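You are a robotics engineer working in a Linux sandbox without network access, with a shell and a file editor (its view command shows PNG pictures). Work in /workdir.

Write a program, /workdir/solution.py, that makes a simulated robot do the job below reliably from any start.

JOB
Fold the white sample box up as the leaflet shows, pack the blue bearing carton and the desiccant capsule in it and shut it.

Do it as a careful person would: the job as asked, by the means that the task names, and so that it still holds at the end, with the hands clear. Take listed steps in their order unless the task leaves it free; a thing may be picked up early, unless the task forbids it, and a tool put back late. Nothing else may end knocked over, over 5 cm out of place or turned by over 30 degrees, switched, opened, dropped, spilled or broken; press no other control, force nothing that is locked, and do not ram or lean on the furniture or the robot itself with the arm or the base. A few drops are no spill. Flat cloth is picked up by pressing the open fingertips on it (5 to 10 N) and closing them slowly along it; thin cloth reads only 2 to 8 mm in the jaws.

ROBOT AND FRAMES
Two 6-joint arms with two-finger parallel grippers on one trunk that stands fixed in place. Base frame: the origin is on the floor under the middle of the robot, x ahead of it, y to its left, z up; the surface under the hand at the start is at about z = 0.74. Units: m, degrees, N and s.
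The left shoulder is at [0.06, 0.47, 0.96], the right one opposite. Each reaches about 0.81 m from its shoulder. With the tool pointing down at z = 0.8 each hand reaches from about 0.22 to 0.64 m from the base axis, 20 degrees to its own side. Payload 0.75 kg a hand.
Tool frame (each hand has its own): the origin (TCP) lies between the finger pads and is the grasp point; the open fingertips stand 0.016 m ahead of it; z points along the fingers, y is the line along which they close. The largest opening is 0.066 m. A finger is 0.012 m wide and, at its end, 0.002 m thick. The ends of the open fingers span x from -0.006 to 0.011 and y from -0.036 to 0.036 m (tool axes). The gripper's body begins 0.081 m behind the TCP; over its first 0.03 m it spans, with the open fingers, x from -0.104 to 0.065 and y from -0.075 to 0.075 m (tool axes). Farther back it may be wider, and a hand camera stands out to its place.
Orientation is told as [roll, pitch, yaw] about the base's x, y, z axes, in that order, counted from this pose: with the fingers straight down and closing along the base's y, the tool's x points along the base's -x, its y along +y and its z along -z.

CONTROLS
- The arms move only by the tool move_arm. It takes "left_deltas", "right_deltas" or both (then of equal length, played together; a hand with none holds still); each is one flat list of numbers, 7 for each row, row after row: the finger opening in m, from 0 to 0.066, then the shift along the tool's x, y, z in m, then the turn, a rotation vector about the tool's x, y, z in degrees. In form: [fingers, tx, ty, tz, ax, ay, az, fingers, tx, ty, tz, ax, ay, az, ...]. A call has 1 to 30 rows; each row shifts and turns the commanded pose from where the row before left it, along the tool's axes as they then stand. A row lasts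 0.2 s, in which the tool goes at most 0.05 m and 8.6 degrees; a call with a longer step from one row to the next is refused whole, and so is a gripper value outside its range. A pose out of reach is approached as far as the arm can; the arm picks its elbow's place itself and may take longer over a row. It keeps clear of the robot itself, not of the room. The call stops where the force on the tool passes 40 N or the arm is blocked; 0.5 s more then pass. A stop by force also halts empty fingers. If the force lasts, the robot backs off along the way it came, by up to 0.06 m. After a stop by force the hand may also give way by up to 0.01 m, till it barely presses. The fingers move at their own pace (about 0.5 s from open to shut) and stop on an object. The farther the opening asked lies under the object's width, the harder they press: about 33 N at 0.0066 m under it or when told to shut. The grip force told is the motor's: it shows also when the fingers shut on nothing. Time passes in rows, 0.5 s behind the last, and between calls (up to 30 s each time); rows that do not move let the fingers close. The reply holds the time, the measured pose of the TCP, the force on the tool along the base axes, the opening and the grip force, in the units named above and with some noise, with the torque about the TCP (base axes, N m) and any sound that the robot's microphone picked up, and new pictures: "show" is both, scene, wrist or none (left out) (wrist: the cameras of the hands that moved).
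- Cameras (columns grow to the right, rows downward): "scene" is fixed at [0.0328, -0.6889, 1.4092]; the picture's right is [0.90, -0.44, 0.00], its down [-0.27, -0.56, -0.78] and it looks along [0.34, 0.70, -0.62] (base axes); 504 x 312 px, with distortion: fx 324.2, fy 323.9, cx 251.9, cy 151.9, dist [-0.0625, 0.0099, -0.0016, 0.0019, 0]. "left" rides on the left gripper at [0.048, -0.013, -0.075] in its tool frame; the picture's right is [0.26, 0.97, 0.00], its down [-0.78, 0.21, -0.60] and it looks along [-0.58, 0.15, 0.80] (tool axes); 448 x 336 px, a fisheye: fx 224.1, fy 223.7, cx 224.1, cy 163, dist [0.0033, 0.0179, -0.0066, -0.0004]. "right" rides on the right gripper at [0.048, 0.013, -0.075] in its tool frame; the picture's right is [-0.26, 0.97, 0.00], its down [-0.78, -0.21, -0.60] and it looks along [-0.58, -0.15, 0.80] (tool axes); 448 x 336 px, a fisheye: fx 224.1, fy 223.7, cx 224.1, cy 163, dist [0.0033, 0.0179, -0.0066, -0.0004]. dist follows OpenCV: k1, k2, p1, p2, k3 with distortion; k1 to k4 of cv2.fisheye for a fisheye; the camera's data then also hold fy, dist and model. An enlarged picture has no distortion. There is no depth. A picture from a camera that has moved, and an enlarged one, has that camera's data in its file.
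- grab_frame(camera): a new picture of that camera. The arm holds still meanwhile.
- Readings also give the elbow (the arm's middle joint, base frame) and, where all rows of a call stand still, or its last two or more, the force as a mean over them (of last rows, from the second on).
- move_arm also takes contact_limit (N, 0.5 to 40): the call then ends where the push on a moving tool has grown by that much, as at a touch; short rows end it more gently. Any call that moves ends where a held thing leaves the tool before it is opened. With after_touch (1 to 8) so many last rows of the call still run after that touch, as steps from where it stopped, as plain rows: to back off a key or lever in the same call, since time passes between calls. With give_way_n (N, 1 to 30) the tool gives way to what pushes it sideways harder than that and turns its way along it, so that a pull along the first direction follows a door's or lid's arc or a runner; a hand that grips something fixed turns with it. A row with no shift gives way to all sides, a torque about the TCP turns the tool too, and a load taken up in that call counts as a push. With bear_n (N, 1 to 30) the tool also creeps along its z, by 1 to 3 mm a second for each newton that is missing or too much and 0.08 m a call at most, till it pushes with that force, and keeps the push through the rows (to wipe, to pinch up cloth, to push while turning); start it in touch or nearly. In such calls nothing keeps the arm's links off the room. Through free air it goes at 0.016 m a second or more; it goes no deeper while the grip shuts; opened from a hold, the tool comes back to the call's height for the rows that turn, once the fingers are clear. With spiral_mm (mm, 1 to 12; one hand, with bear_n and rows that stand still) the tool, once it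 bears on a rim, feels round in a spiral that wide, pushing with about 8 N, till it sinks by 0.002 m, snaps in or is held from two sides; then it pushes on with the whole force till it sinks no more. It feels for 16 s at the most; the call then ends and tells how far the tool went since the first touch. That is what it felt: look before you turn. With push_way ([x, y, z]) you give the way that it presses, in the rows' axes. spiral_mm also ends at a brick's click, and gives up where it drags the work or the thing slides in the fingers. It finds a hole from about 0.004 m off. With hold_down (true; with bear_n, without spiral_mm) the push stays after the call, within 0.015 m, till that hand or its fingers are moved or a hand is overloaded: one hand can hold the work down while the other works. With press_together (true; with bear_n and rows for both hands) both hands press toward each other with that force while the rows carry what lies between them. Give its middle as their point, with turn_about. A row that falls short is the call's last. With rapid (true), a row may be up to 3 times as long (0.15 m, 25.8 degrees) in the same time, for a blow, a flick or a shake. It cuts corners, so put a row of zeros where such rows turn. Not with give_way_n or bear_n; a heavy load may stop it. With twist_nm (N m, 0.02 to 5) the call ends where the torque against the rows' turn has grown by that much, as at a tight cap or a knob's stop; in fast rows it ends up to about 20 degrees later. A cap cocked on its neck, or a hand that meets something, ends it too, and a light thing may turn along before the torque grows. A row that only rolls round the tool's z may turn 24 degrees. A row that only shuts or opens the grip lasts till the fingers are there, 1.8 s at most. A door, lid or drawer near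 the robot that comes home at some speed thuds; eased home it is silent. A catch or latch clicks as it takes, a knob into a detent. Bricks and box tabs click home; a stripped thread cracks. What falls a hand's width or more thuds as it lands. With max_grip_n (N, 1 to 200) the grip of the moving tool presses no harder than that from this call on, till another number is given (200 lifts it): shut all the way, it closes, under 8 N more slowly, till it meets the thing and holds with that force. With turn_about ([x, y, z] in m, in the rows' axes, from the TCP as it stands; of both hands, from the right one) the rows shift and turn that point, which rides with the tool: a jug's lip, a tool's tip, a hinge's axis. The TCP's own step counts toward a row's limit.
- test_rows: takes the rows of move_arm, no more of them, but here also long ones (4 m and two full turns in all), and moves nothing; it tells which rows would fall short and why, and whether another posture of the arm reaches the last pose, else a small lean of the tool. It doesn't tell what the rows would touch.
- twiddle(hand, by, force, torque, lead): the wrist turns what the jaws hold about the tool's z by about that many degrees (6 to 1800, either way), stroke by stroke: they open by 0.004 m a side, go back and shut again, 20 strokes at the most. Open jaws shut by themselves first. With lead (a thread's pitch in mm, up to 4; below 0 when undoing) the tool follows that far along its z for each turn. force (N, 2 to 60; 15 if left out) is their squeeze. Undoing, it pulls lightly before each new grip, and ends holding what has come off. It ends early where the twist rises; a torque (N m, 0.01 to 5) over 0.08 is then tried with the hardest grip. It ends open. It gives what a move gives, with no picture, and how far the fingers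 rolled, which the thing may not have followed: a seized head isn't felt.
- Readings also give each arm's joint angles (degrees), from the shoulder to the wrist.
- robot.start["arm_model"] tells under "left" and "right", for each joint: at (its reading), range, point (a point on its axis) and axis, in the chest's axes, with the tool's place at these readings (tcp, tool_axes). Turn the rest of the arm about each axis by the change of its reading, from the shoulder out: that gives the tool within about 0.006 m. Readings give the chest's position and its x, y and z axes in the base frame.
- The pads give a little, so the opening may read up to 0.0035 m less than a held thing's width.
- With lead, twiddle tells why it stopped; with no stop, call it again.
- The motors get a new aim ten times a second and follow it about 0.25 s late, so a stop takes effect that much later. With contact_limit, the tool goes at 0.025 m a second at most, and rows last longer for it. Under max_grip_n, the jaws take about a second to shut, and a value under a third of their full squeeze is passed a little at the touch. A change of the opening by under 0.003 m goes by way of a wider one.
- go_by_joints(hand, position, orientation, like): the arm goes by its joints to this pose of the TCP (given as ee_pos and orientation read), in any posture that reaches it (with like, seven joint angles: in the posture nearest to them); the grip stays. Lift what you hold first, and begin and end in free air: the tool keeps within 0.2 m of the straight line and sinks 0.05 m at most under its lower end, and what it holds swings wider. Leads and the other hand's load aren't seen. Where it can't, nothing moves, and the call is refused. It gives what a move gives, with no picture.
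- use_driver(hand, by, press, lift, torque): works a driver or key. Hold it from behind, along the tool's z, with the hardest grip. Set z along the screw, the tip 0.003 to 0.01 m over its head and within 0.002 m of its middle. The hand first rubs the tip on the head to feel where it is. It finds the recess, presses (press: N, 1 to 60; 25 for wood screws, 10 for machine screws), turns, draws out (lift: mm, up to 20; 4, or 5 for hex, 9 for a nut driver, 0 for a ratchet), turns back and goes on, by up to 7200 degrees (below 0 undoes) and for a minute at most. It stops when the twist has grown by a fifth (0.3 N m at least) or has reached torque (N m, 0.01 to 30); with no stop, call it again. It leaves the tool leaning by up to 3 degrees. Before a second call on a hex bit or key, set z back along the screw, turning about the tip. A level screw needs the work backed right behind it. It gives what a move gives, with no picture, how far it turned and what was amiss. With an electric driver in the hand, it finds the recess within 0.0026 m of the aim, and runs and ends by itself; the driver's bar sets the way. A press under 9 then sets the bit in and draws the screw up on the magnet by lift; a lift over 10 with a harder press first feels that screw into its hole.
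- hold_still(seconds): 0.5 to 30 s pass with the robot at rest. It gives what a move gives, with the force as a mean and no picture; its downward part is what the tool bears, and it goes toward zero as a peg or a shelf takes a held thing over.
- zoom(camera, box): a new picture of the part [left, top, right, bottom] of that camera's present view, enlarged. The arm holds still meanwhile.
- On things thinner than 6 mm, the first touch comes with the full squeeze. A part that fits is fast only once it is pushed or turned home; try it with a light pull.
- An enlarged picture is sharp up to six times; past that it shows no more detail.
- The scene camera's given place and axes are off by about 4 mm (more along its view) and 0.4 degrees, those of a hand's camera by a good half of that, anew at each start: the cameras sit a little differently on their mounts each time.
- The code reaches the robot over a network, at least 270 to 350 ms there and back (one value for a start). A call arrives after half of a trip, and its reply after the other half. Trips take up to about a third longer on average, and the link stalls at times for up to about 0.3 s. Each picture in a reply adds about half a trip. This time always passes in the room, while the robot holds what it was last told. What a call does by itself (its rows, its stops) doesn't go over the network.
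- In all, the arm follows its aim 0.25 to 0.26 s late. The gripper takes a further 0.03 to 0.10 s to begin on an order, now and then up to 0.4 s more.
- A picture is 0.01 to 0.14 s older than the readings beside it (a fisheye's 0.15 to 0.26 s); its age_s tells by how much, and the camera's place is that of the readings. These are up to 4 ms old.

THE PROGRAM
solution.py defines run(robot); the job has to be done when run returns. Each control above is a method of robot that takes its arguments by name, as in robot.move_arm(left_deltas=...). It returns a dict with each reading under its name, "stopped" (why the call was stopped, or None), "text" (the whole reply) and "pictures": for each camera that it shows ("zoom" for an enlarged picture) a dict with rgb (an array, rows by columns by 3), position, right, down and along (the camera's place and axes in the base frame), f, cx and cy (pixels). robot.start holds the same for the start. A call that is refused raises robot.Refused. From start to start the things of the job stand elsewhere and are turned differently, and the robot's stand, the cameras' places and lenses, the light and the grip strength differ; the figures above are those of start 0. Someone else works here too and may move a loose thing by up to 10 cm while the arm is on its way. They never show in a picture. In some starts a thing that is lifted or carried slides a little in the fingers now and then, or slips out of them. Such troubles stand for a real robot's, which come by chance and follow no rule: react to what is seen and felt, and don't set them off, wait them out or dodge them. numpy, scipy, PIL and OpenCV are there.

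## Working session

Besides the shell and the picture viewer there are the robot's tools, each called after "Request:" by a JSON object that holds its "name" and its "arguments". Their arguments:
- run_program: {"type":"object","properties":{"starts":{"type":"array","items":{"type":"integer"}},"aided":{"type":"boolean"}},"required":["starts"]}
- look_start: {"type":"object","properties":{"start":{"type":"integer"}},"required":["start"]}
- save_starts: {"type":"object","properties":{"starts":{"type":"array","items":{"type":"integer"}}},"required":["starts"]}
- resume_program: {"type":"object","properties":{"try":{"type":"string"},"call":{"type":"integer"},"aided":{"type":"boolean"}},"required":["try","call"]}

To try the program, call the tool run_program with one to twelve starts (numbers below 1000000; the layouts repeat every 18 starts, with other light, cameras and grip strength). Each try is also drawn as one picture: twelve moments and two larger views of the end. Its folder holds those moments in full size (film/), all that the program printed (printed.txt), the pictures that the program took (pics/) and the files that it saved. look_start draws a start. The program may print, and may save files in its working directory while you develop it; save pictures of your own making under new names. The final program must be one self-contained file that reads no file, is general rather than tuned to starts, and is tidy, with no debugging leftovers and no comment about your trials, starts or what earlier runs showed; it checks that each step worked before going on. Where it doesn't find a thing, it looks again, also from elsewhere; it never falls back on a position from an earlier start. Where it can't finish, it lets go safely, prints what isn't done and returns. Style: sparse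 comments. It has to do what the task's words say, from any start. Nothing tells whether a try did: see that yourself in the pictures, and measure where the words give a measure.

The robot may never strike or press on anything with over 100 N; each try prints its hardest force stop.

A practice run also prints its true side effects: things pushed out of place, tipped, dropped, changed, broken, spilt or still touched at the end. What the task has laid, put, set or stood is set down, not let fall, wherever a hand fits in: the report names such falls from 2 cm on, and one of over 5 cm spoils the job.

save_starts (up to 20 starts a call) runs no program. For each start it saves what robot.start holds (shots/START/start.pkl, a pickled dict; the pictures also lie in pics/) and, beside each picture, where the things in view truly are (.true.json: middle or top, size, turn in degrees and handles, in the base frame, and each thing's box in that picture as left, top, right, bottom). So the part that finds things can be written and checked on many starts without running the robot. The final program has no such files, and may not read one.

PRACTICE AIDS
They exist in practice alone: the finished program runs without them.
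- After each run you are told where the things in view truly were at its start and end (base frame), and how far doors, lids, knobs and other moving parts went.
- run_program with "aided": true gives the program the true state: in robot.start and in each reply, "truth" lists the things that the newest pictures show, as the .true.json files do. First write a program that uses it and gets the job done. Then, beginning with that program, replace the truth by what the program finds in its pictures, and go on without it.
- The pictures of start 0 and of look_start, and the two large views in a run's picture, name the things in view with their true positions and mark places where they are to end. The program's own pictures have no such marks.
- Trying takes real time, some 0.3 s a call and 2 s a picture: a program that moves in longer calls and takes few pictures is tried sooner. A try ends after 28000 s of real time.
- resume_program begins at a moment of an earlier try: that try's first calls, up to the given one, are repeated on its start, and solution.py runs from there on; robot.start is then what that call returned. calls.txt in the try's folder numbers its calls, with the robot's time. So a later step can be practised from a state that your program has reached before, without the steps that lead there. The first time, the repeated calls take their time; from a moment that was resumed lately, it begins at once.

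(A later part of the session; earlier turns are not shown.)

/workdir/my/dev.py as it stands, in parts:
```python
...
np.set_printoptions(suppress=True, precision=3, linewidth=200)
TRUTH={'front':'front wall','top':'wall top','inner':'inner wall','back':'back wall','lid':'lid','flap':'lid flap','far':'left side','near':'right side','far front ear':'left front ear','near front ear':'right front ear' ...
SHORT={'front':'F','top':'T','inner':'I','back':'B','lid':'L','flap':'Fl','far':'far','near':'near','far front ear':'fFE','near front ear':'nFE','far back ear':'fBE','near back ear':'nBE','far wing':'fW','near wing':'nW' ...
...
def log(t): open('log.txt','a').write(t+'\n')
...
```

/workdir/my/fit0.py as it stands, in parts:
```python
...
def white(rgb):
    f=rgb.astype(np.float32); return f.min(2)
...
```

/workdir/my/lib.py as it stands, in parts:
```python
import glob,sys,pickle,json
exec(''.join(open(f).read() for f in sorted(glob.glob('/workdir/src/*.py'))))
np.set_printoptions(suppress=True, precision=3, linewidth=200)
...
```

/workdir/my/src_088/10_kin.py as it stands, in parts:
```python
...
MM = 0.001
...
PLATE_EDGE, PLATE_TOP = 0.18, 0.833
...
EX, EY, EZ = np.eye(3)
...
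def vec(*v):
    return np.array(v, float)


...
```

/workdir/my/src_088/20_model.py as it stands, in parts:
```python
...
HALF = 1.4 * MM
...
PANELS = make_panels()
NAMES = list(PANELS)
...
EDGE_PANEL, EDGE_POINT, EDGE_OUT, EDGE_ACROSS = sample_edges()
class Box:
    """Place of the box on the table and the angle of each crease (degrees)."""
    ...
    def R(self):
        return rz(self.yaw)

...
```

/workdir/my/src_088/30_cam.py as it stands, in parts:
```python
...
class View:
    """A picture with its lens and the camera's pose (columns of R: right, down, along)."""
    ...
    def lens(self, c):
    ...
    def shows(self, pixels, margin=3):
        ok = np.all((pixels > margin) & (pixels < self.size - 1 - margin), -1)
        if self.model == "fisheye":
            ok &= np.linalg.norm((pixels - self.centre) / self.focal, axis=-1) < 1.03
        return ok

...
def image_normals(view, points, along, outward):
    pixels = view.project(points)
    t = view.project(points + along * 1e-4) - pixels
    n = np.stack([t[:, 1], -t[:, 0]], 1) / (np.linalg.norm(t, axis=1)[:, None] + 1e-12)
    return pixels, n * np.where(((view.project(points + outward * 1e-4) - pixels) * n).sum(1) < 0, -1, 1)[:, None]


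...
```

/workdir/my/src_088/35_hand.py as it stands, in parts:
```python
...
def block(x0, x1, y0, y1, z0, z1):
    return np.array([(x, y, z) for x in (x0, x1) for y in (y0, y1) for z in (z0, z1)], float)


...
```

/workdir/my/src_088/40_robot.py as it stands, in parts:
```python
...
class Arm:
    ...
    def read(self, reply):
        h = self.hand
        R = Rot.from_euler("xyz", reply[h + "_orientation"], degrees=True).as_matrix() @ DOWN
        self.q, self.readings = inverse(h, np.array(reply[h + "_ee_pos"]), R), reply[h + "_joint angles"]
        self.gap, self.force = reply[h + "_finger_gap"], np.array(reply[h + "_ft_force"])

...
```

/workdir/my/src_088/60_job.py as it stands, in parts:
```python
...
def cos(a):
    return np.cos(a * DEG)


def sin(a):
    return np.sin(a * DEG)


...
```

View /workdir/runs/088_start11/film.png

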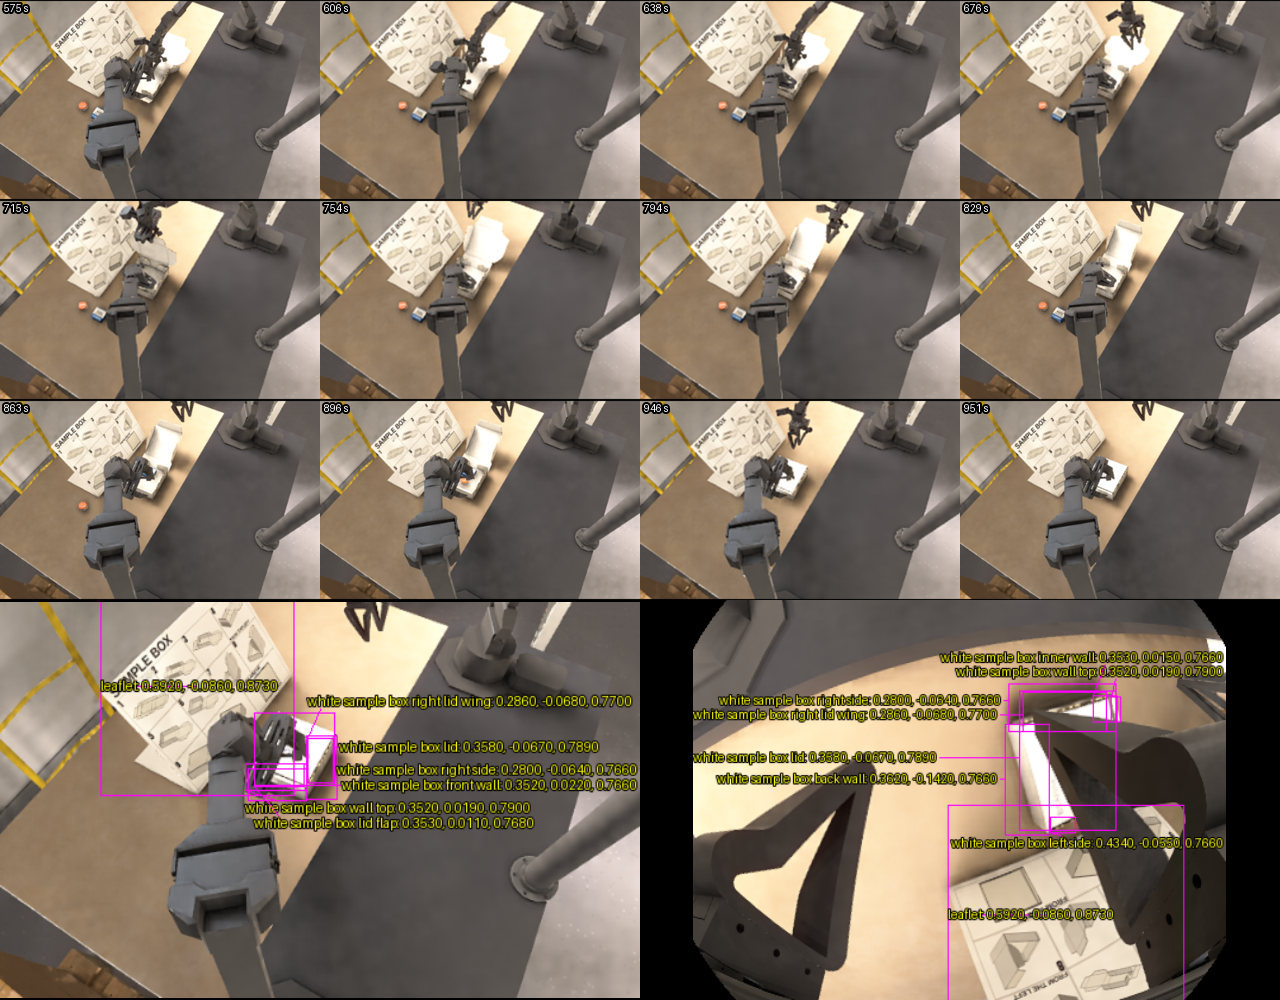

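```bash
cd /workdir; cat > my/data.py <<'E'
import sys,pickle,glob,time,numpy as np
exec(''.join(open(f).read() for f in sorted(glob.glob('/workdir/src/*.py'))),globals())
np.set_printoptions(suppress=True,precision=2,linewidth=200)
SHORT={'front':'F','top':'T','inner':'I','back':'B','lid':'L','flap':'Fl','far':'far','near':'near','far front ear':'fFE','near front ear':'nFE','far back ear':'fBE','near back ear':'nBE','far wing':'fW','near wing':'nW'}
def mkview(d):
    pic=dict(rgb=d['rgb'],f=d['focal'][0],fy=d['focal'][1],cx=d['centre'][0],cy=d['centre'][1],model=d['model'],dist=d['dist'],position=d['told_p'],right=d['told_R'][:,0],down=d['told_R'][:,1],along=d['told_R'][:,2])
    v=View(pic); v.__dict__.update(d); return v
def mkbox(d): return Box(d['x'],d['y'],d['yaw'],dict(d['angles']))
def load(f):
    d=pickle.load(open(f,'rb')); d['views']=[mkview(v) for v in d['views']]; d['truth']=mkbox(d['truth']); d['file']=f
    if 'prior' in d: d['prior']=mkbox(d['prior'])
    return d
def looks(*runs,kind='track'):
    for r in runs:
        for f in sorted(glob.glob(f'/workdir/runs/{r}*/look_*.pkl')):
            if pickle.load(open(f,'rb'))['kind']==kind: yield load(f)
def tile(ims,cols,w=448,h=336,out='/workdir/my/m.png'):
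    rows=(len(ims)+cols-1)//cols; M=np.zeros((rows*h,cols*w,3),np.uint8)
    for k,(l,im) in enumerate(ims):
        s=min(w/im.shape[1],h/im.shape[0]); im=cv2.resize(im[...,::-1],None,fx=s,fy=s,interpolation=cv2.INTER_AREA)[:h,:w]; r,c=divmod(k,cols)
        M[r*h:r*h+im.shape[0],c*w:c*w+im.shape[1]]=im; cv2.putText(M,l,(c*w+3,r*h+14),0,0.45,(0,0,255),1,cv2.LINE_AA)
    cv2.imwrite(out,M)
def name(d): return d['file'].split('/')[-2][:3]+'.'+d['file'].split('start')[-1].replace('/look_0',':')[:-4]
E
python3 - <<'E'
exec(open('/workdir/my/data.py').read())
L=list(looks('078','088'))
for d in L: print(name(d),d['hinges'],d['held'],[v.rgb.shape[:2] for v in d['views']][0])
pick=[L[i] for i in (4,7,11,15)]
tile([(name(d),v.rgb) for d in pick for v in d['views']],3)
E
```

```text
078.11:00 ('near',) {'left': False, 'right': False} (313, 504)
078.11:01 () {'left': False, 'right': False} (313, 504)
078.11:02 ('far',) {'left': False, 'right': False} (313, 504)
078.11:03 ('far',) {'left': True, 'right': False} (313, 504)
078.11:04 () {'left': False, 'right': False} (313, 504)
078.11:05 ('near',) {'left': True, 'right': False} (313, 504)
078.11:06 () {'left': False, 'right': False} (313, 504)
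078.11:07 ('far front ear', 'far') {'left': False, 'right': True} (313, 504)
078.11:08 ('near front ear', 'near') {'left': False, 'right': True} (313, 504)
078.11:09 ('near',) {'left': False, 'right': True} (313, 504)
078.11:10 ('far',) {'left': False, 'right': True} (313, 504)
078.11:11 ('front', 'top', 'inner') {'left': False, 'right': True} (313, 504)
078.11:12 ('front', 'top', 'inner') {'left': False, 'right': True} (313, 504)
078.11:13 ('front', 'top', 'inner') {'left': False, 'right': False} (313, 504)
078.11:14 ('front', 'top', 'inner') {'left': False, 'right': False} (313, 504)
078.11:15 ('front', 'top', 'inner') {'left': False, 'right': False} (313, 504)
078.11:16 ('front', 'top', 'inner') {'left': False, 'right': False} (313, 504)
088.11:00 ('front', 'top', 'inner') {'left': False, 'right': True} (313, 504)
088.11:01 ('far back ear',) {'left': True, 'right': False} (313, 504)
088.11:02 ('near back ear',) {'left': True, 'right': False} (313, 504)
088.11:03 ('back', 'lid') {'left': True, 'right': False} (313, 504)
088.11:04 ('back', 'lid') {'left': True, 'right': False} (313, 504)
088.11:05 ('far wing', 'back', 'lid') {'left': True, 'right': False} (313, 504)
088.11:06 ('far wing', 'back', 'lid') {'left': True, 'right': False} (313, 504)
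088.11:07 ('near wing', 'back', 'lid') {'left': True, 'right': False} (313, 504)
088.11:08 ('near wing', 'back', 'lid') {'left': True, 'right': False} (313, 504)
088.11:09 ('flap', 'back', 'lid') {'left': True, 'right': False} (313, 504)
088.11:12 () {'left': False, 'right': False} (313, 504)
088.11:15 () {'left': False, 'right': False} (313, 504)
088.11:17 ('back', 'lid', 'flap') {'left': False, 'right': False} (313, 504)
```

View /workdir/my/m.png

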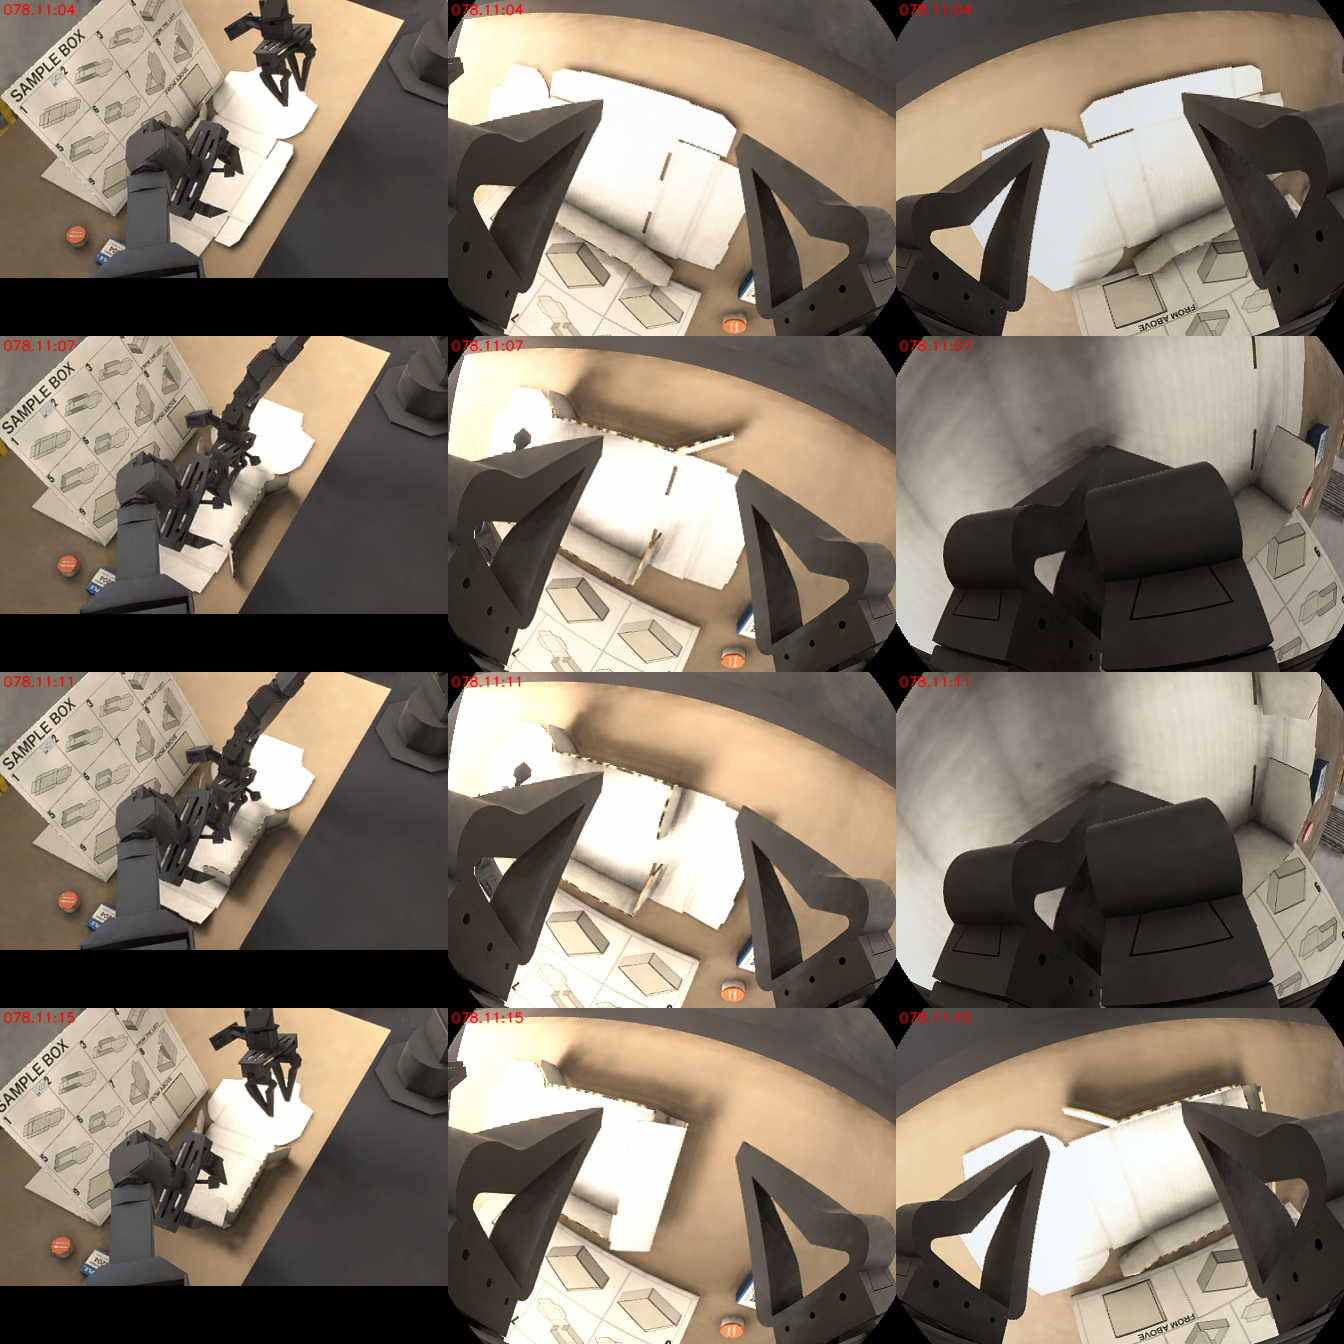

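```bash
cd /workdir; cat > src/50_track.py <<'E'


# ---------------------------------------------------------------- following the box

def panel_map():
    """The index of the panel at each square mm of the flat blank, -1 beside it."""
    labels = np.full((540, 280), -1, np.int32)
    for k, name in enumerate(NAMES):
        cv2.fillPoly(labels, [np.rint((PANELS[name][3] / MM + MAP_ORIGIN) * 8).astype(np.int32)], k, shift=3)
    return labels


MAP_ORIGIN = vec(140, 335)
PANEL_MAP = panel_map()
PLATE = block(-0.1, PLATE_EDGE, -0.7, 0.7, 0.8, PLATE_TOP)
WAYS = 16


def panel_hits(eye, targets, R, t):
    """For each panel and each ray from the eye to a target: how far behind the target it is hit (inf: not at all)."""
    start = np.einsum("kj,kji->ki", eye - t, R)
    rays = (targets - eye) @ R
    share = -start[:, 2:] / (rays[..., 2] + 1e-12)
    x, y = [np.clip((start[:, i:i + 1] + share * rays[..., i]) / MM + MAP_ORIGIN[i] + 0.5, 0, PANEL_MAP.shape[1 - i] - 1)
            .astype(int) for i in (0, 1)]
    hit = (PANEL_MAP[y, x] == np.arange(len(R))[:, None]) & (share > 0)
    return np.where(hit, (share - 1) * np.linalg.norm(targets - eye, axis=1), np.inf)


def stacked(box):
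    frames = box.frames()
    return [np.array([frames[name][i] for name in NAMES]) for i in (0, 1)]


def carried(R, t, panel, points):
    return np.einsum("nij,nj->ni", R[panel], points) + t[panel]


class Edges:
    """A view's evidence for edges that lead from white card to something darker or browner, by place and direction."""

    def __init__(self, view):
        self.view = view
        red, _, blue = cv2.GaussianBlur(np.log(view.rgb.astype(np.float32) + 15), (0, 0), 0.8).transpose(2, 0, 1)
        self.slopes = [cv2.Sobel(image, -1, *order, scale=1 / 8) for image in (-blue, red - blue) for order in ((1, 0), (0, 1))]
        self.clear = self.unhidden()
        self.fine = np.array([self.strength(self.slopes, cos(a), sin(a)) for a in np.arange(WAYS) * 360 / WAYS], np.float32)
        self.maps = {}

    def unhidden(self):
        view = self.view
        mask = np.zeros(view.rgb.shape[:2], np.uint8)
        for part in view.arms + [PLATE]:
            points = (part[:, None, None] + (part[None, :, None] - part[:, None, None]) * np.linspace(0, 0.5, 6)[:, None])
            local = (points.reshape(-1, 3) - view.p) @ view.R
            local = local[local[:, 2] > 0.15 * np.linalg.norm(local, axis=1)]
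            if len(local) > 2:
                cv2.fillConvexPoly(mask, cv2.convexHull(np.rint(view.lens(local)).astype(np.int32)), 1)
        grid = np.stack(np.meshgrid(*map(np.arange, view.size)), -1)
        return view.shows(grid) & ~cv2.dilate(mask, np.ones((7, 7))).astype(bool)

    @staticmethod
    def strength(slopes, x, y):
        dark, brown = slopes[0] * x + slopes[1] * y, slopes[2] * x + slopes[3] * y
        aside = np.abs(slopes[0] * y - slopes[1] * x), np.abs(slopes[2] * y - slopes[3] * x)
        level = np.maximum(np.maximum(dark, -0.5 * dark) - 0.6 * aside[0], 0) / 0.05
        level = np.maximum(level * np.clip(1 + brown / 0.04, 0.3, 1), (brown - 0.6 * aside[1]) / 0.04)
        return level ** 2 / (1 + level ** 2)

    def map(self, slack):
        """The evidence within slack pixels, less what is to be had by chance thereabouts."""
        if slack not in self.maps:
            size = 2 * slack + 1
            wide = [cv2.GaussianBlur(cv2.dilate(m, cv2.getStructuringElement(cv2.MORPH_ELLIPSE, (size, size))), (0, 0), 0.3 + slack / 2)
                    for m in self.fine]
            self.maps[slack] = np.array([(m - 0.15 - 0.6 * cv2.blur(m, (8 * slack + 15,) * 2)) * self.clear for m in wide], np.float32)
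        return self.maps[slack]

    def outline(self, R, t):
        """The box's edges in sight: panel, place on the flat blank, pixel, and the direction away from the white."""
        view, k = self.view, EDGE_PANEL
        point, normal, out = carried(R, t, k, EDGE_POINT), R[k, :, 2], carried(R, 0 * t, k, EDGE_OUT)
        ray = point - view.p
        distance = np.linalg.norm(ray, axis=1)[:, None]
        ray /= distance
        face = -np.sign((ray * normal).sum(1))[:, None]
        aside = np.cross(np.cross(normal, out), ray) * face
        aside /= np.linalg.norm(aside, axis=1)[:, None] + 1e-9
        margin = aside * (HALF + 2 * distance / view.focal[0])
        hits = panel_hits(view.p, np.r_[point - margin, point + margin], R, t).reshape(len(R), 2, -1)
        i, cut = np.arange(len(k)), EDGE_ACROSS < 0
        hits[k, :, i] = np.inf
        seen = (hits.min((0, 1)) > -2 * MM) & (cut | np.isinf(hits[EDGE_ACROSS, 1, i]))
        flutes = seen & cut & ((ray * out).sum(1) < -0.3) & np.isfinite(hits[:, 1].min(0))
        local = np.where(cut[:, None], face * EZ, np.einsum("nj,nji->ni", aside, R[k])) * HALF
        panel = np.r_[k[seen], k[flutes]]
        local = np.r_[(EDGE_POINT + local)[seen], (EDGE_POINT - local)[flutes]]
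        along = np.cross(aside, ray)
        pixels, normals = image_normals(view, carried(R, t, panel, local), np.r_[along[seen], along[flutes]],
                                        np.r_[aside[seen], -aside[flutes]])
        return panel, local, pixels, normals

    def evidence(self, pixels, normals, slack):
        way = np.rint(np.arctan2(normals[..., 1], normals[..., 0]) / (2 * np.pi) * WAYS).astype(int) % WAYS
        u = np.clip(np.rint(pixels), 0, self.view.size - 1).astype(int)
        return self.map(slack)[way, u[..., 1], u[..., 0]]
E
cat > my/t.py <<'E'
exec(open('/workdir/my/data.py').read())
L={name(d):d for d in looks('078','088')}
ims=[]
for n in sys.argv[1:]:
    d=L[n]; R,t=stacked(d['truth'])
    for v in d['views']:
        if d['held'].get(v.hand): continue
        t0=time.time(); e=Edges(v); e.map(0); t1=time.time(); k,l,u,nn=e.outline(R,t); t2=time.time(); s=e.evidence(u,nn,1)
        im=cv2.resize(np.where(e.clear[...,None],v.rgb,v.rgb*np.array([.6,.6,1])).astype(np.uint8),None,fx=2,fy=2,interpolation=cv2.INTER_CUBIC)
        for p,q,w in zip(u,nn,s):
            if w!=0: cv2.line(im,tuple(np.rint((p*2+.5)*8).astype(int)),tuple(np.rint((p*2+.5+q*3)*8).astype(int)),(0,160,0) if w>.1 else (255,0,0),1,cv2.LINE_AA,3)
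        ims.append((n,im)); print(n,v.hand,len(u),(s!=0).sum(),s.sum().round(),round(t1-t0,3),round(t2-t1,4))
tile(ims,2,896,640)
E
python3 my/t.py 078.11:11 088.11:09
```

```text
078.11:11 None 752 372 21.0 0.094 0.0018
078.11:11 left 938 0 0.0 0.06 0.0017
088.11:09 None 659 500 37.0 0.041 0.0016
088.11:09 right 620 0 0.0 0.036 0.0015
```

View /workdir/my/m.png

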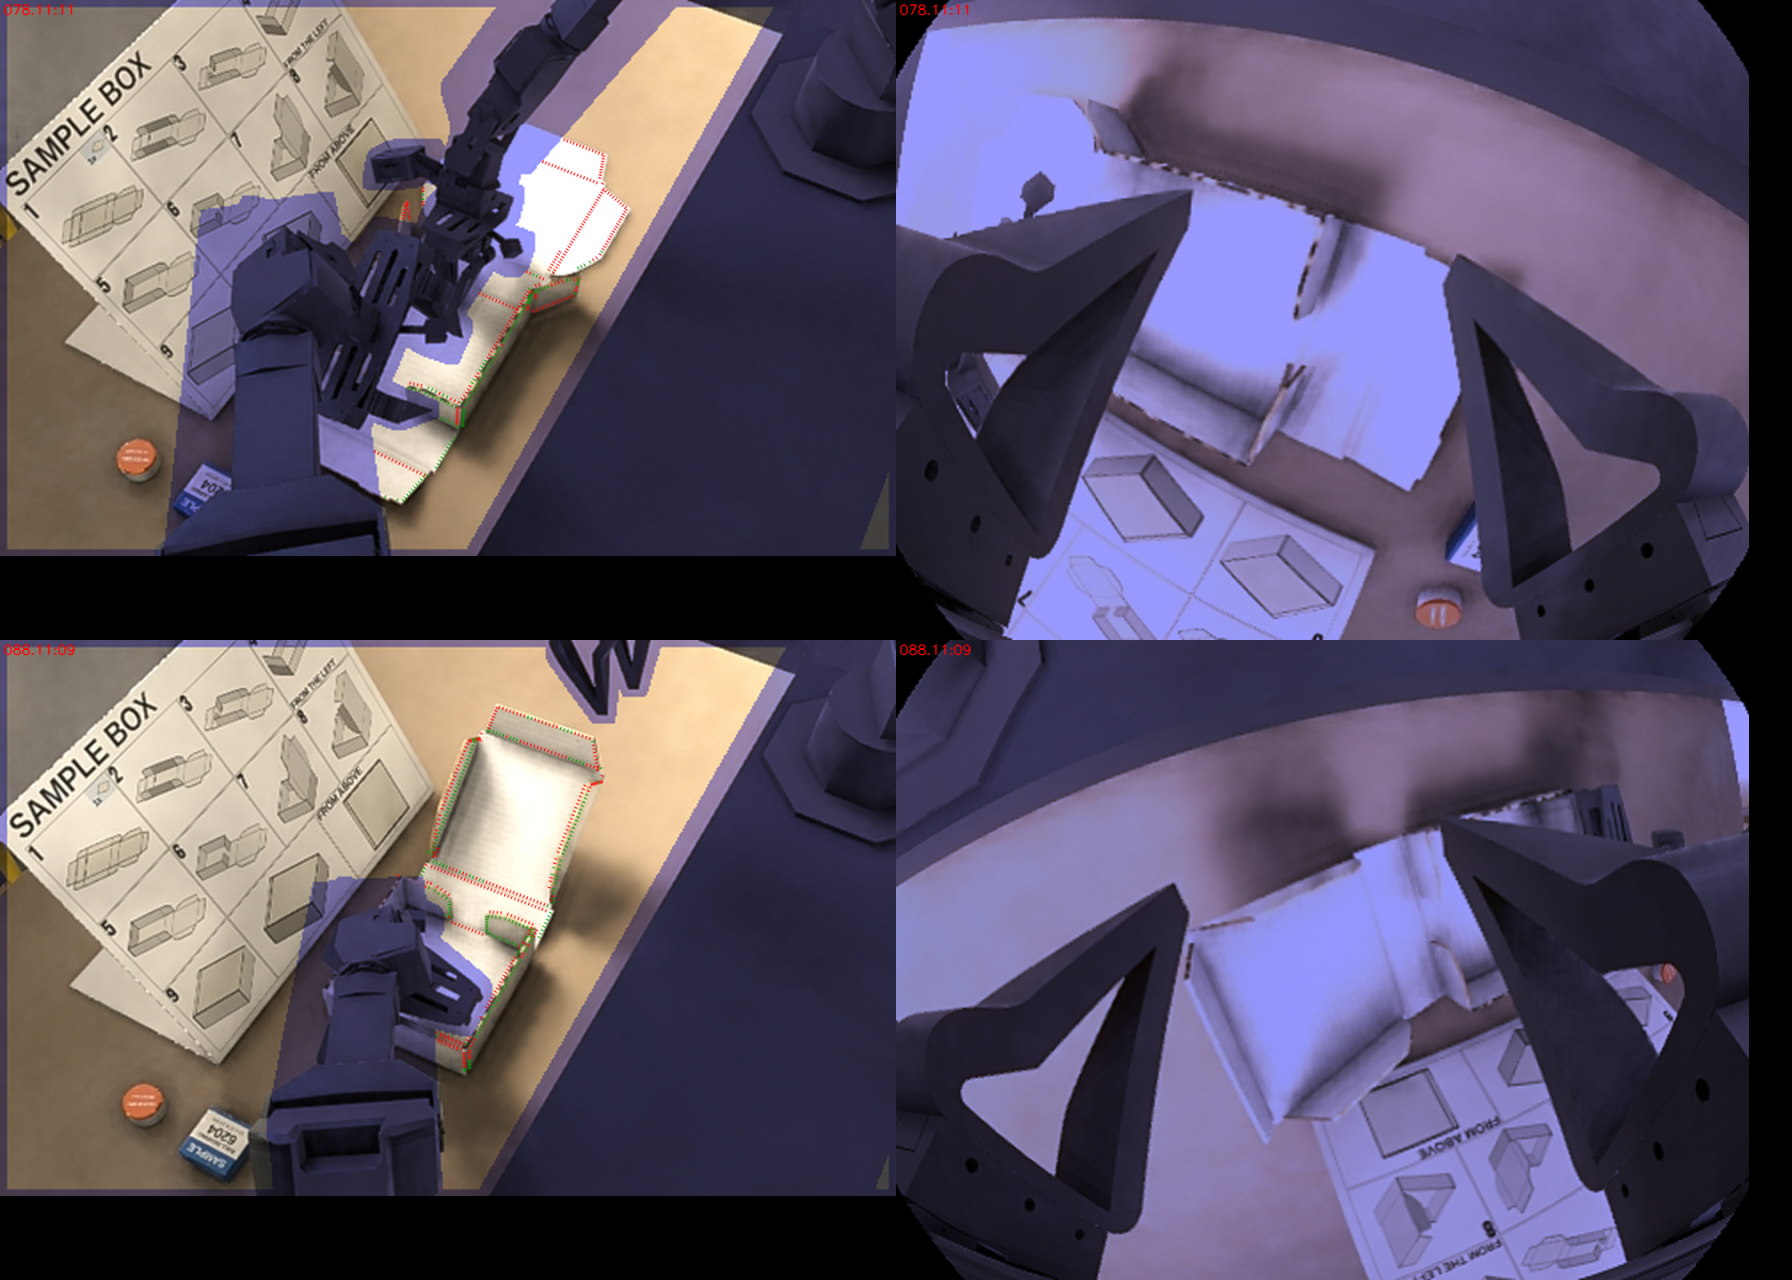

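```bash
cd /workdir && ls && wc -l src/*.py my/*.py
```

```text
build.py
my
pics
runs
shots
solution.py
src
start0
   107 src/10_kin.py
   107 src/20_model.py
   225 src/30_cam.py
    33 src/35_hand.py
   154 src/40_robot.py
   106 src/50_track.py
   425 src/60_job.py
   334 src/70_plan.py
    39 my/boxm.py
    21 my/cal.py
    27 my/cal2.py
    23 my/data.py
   183 my/dev.py
    13 my/e1.py
    21 my/e2.py
    15 my/e3.py
     2 my/e4.py
    58 my/fit0.py
    19 my/geo.py
    24 my/hys.py
    17 my/hys2.py
    41 my/kin.py
    15 my/leaf.py
    12 my/lib.py
   111 my/mock.py
    14 my/mont.py
   135 my/old_rock.py
    13 my/t.py
    12 my/tab.py
    15 my/tab2.py
    20 my/v.py
    21 my/wr.py
  2362 total
```

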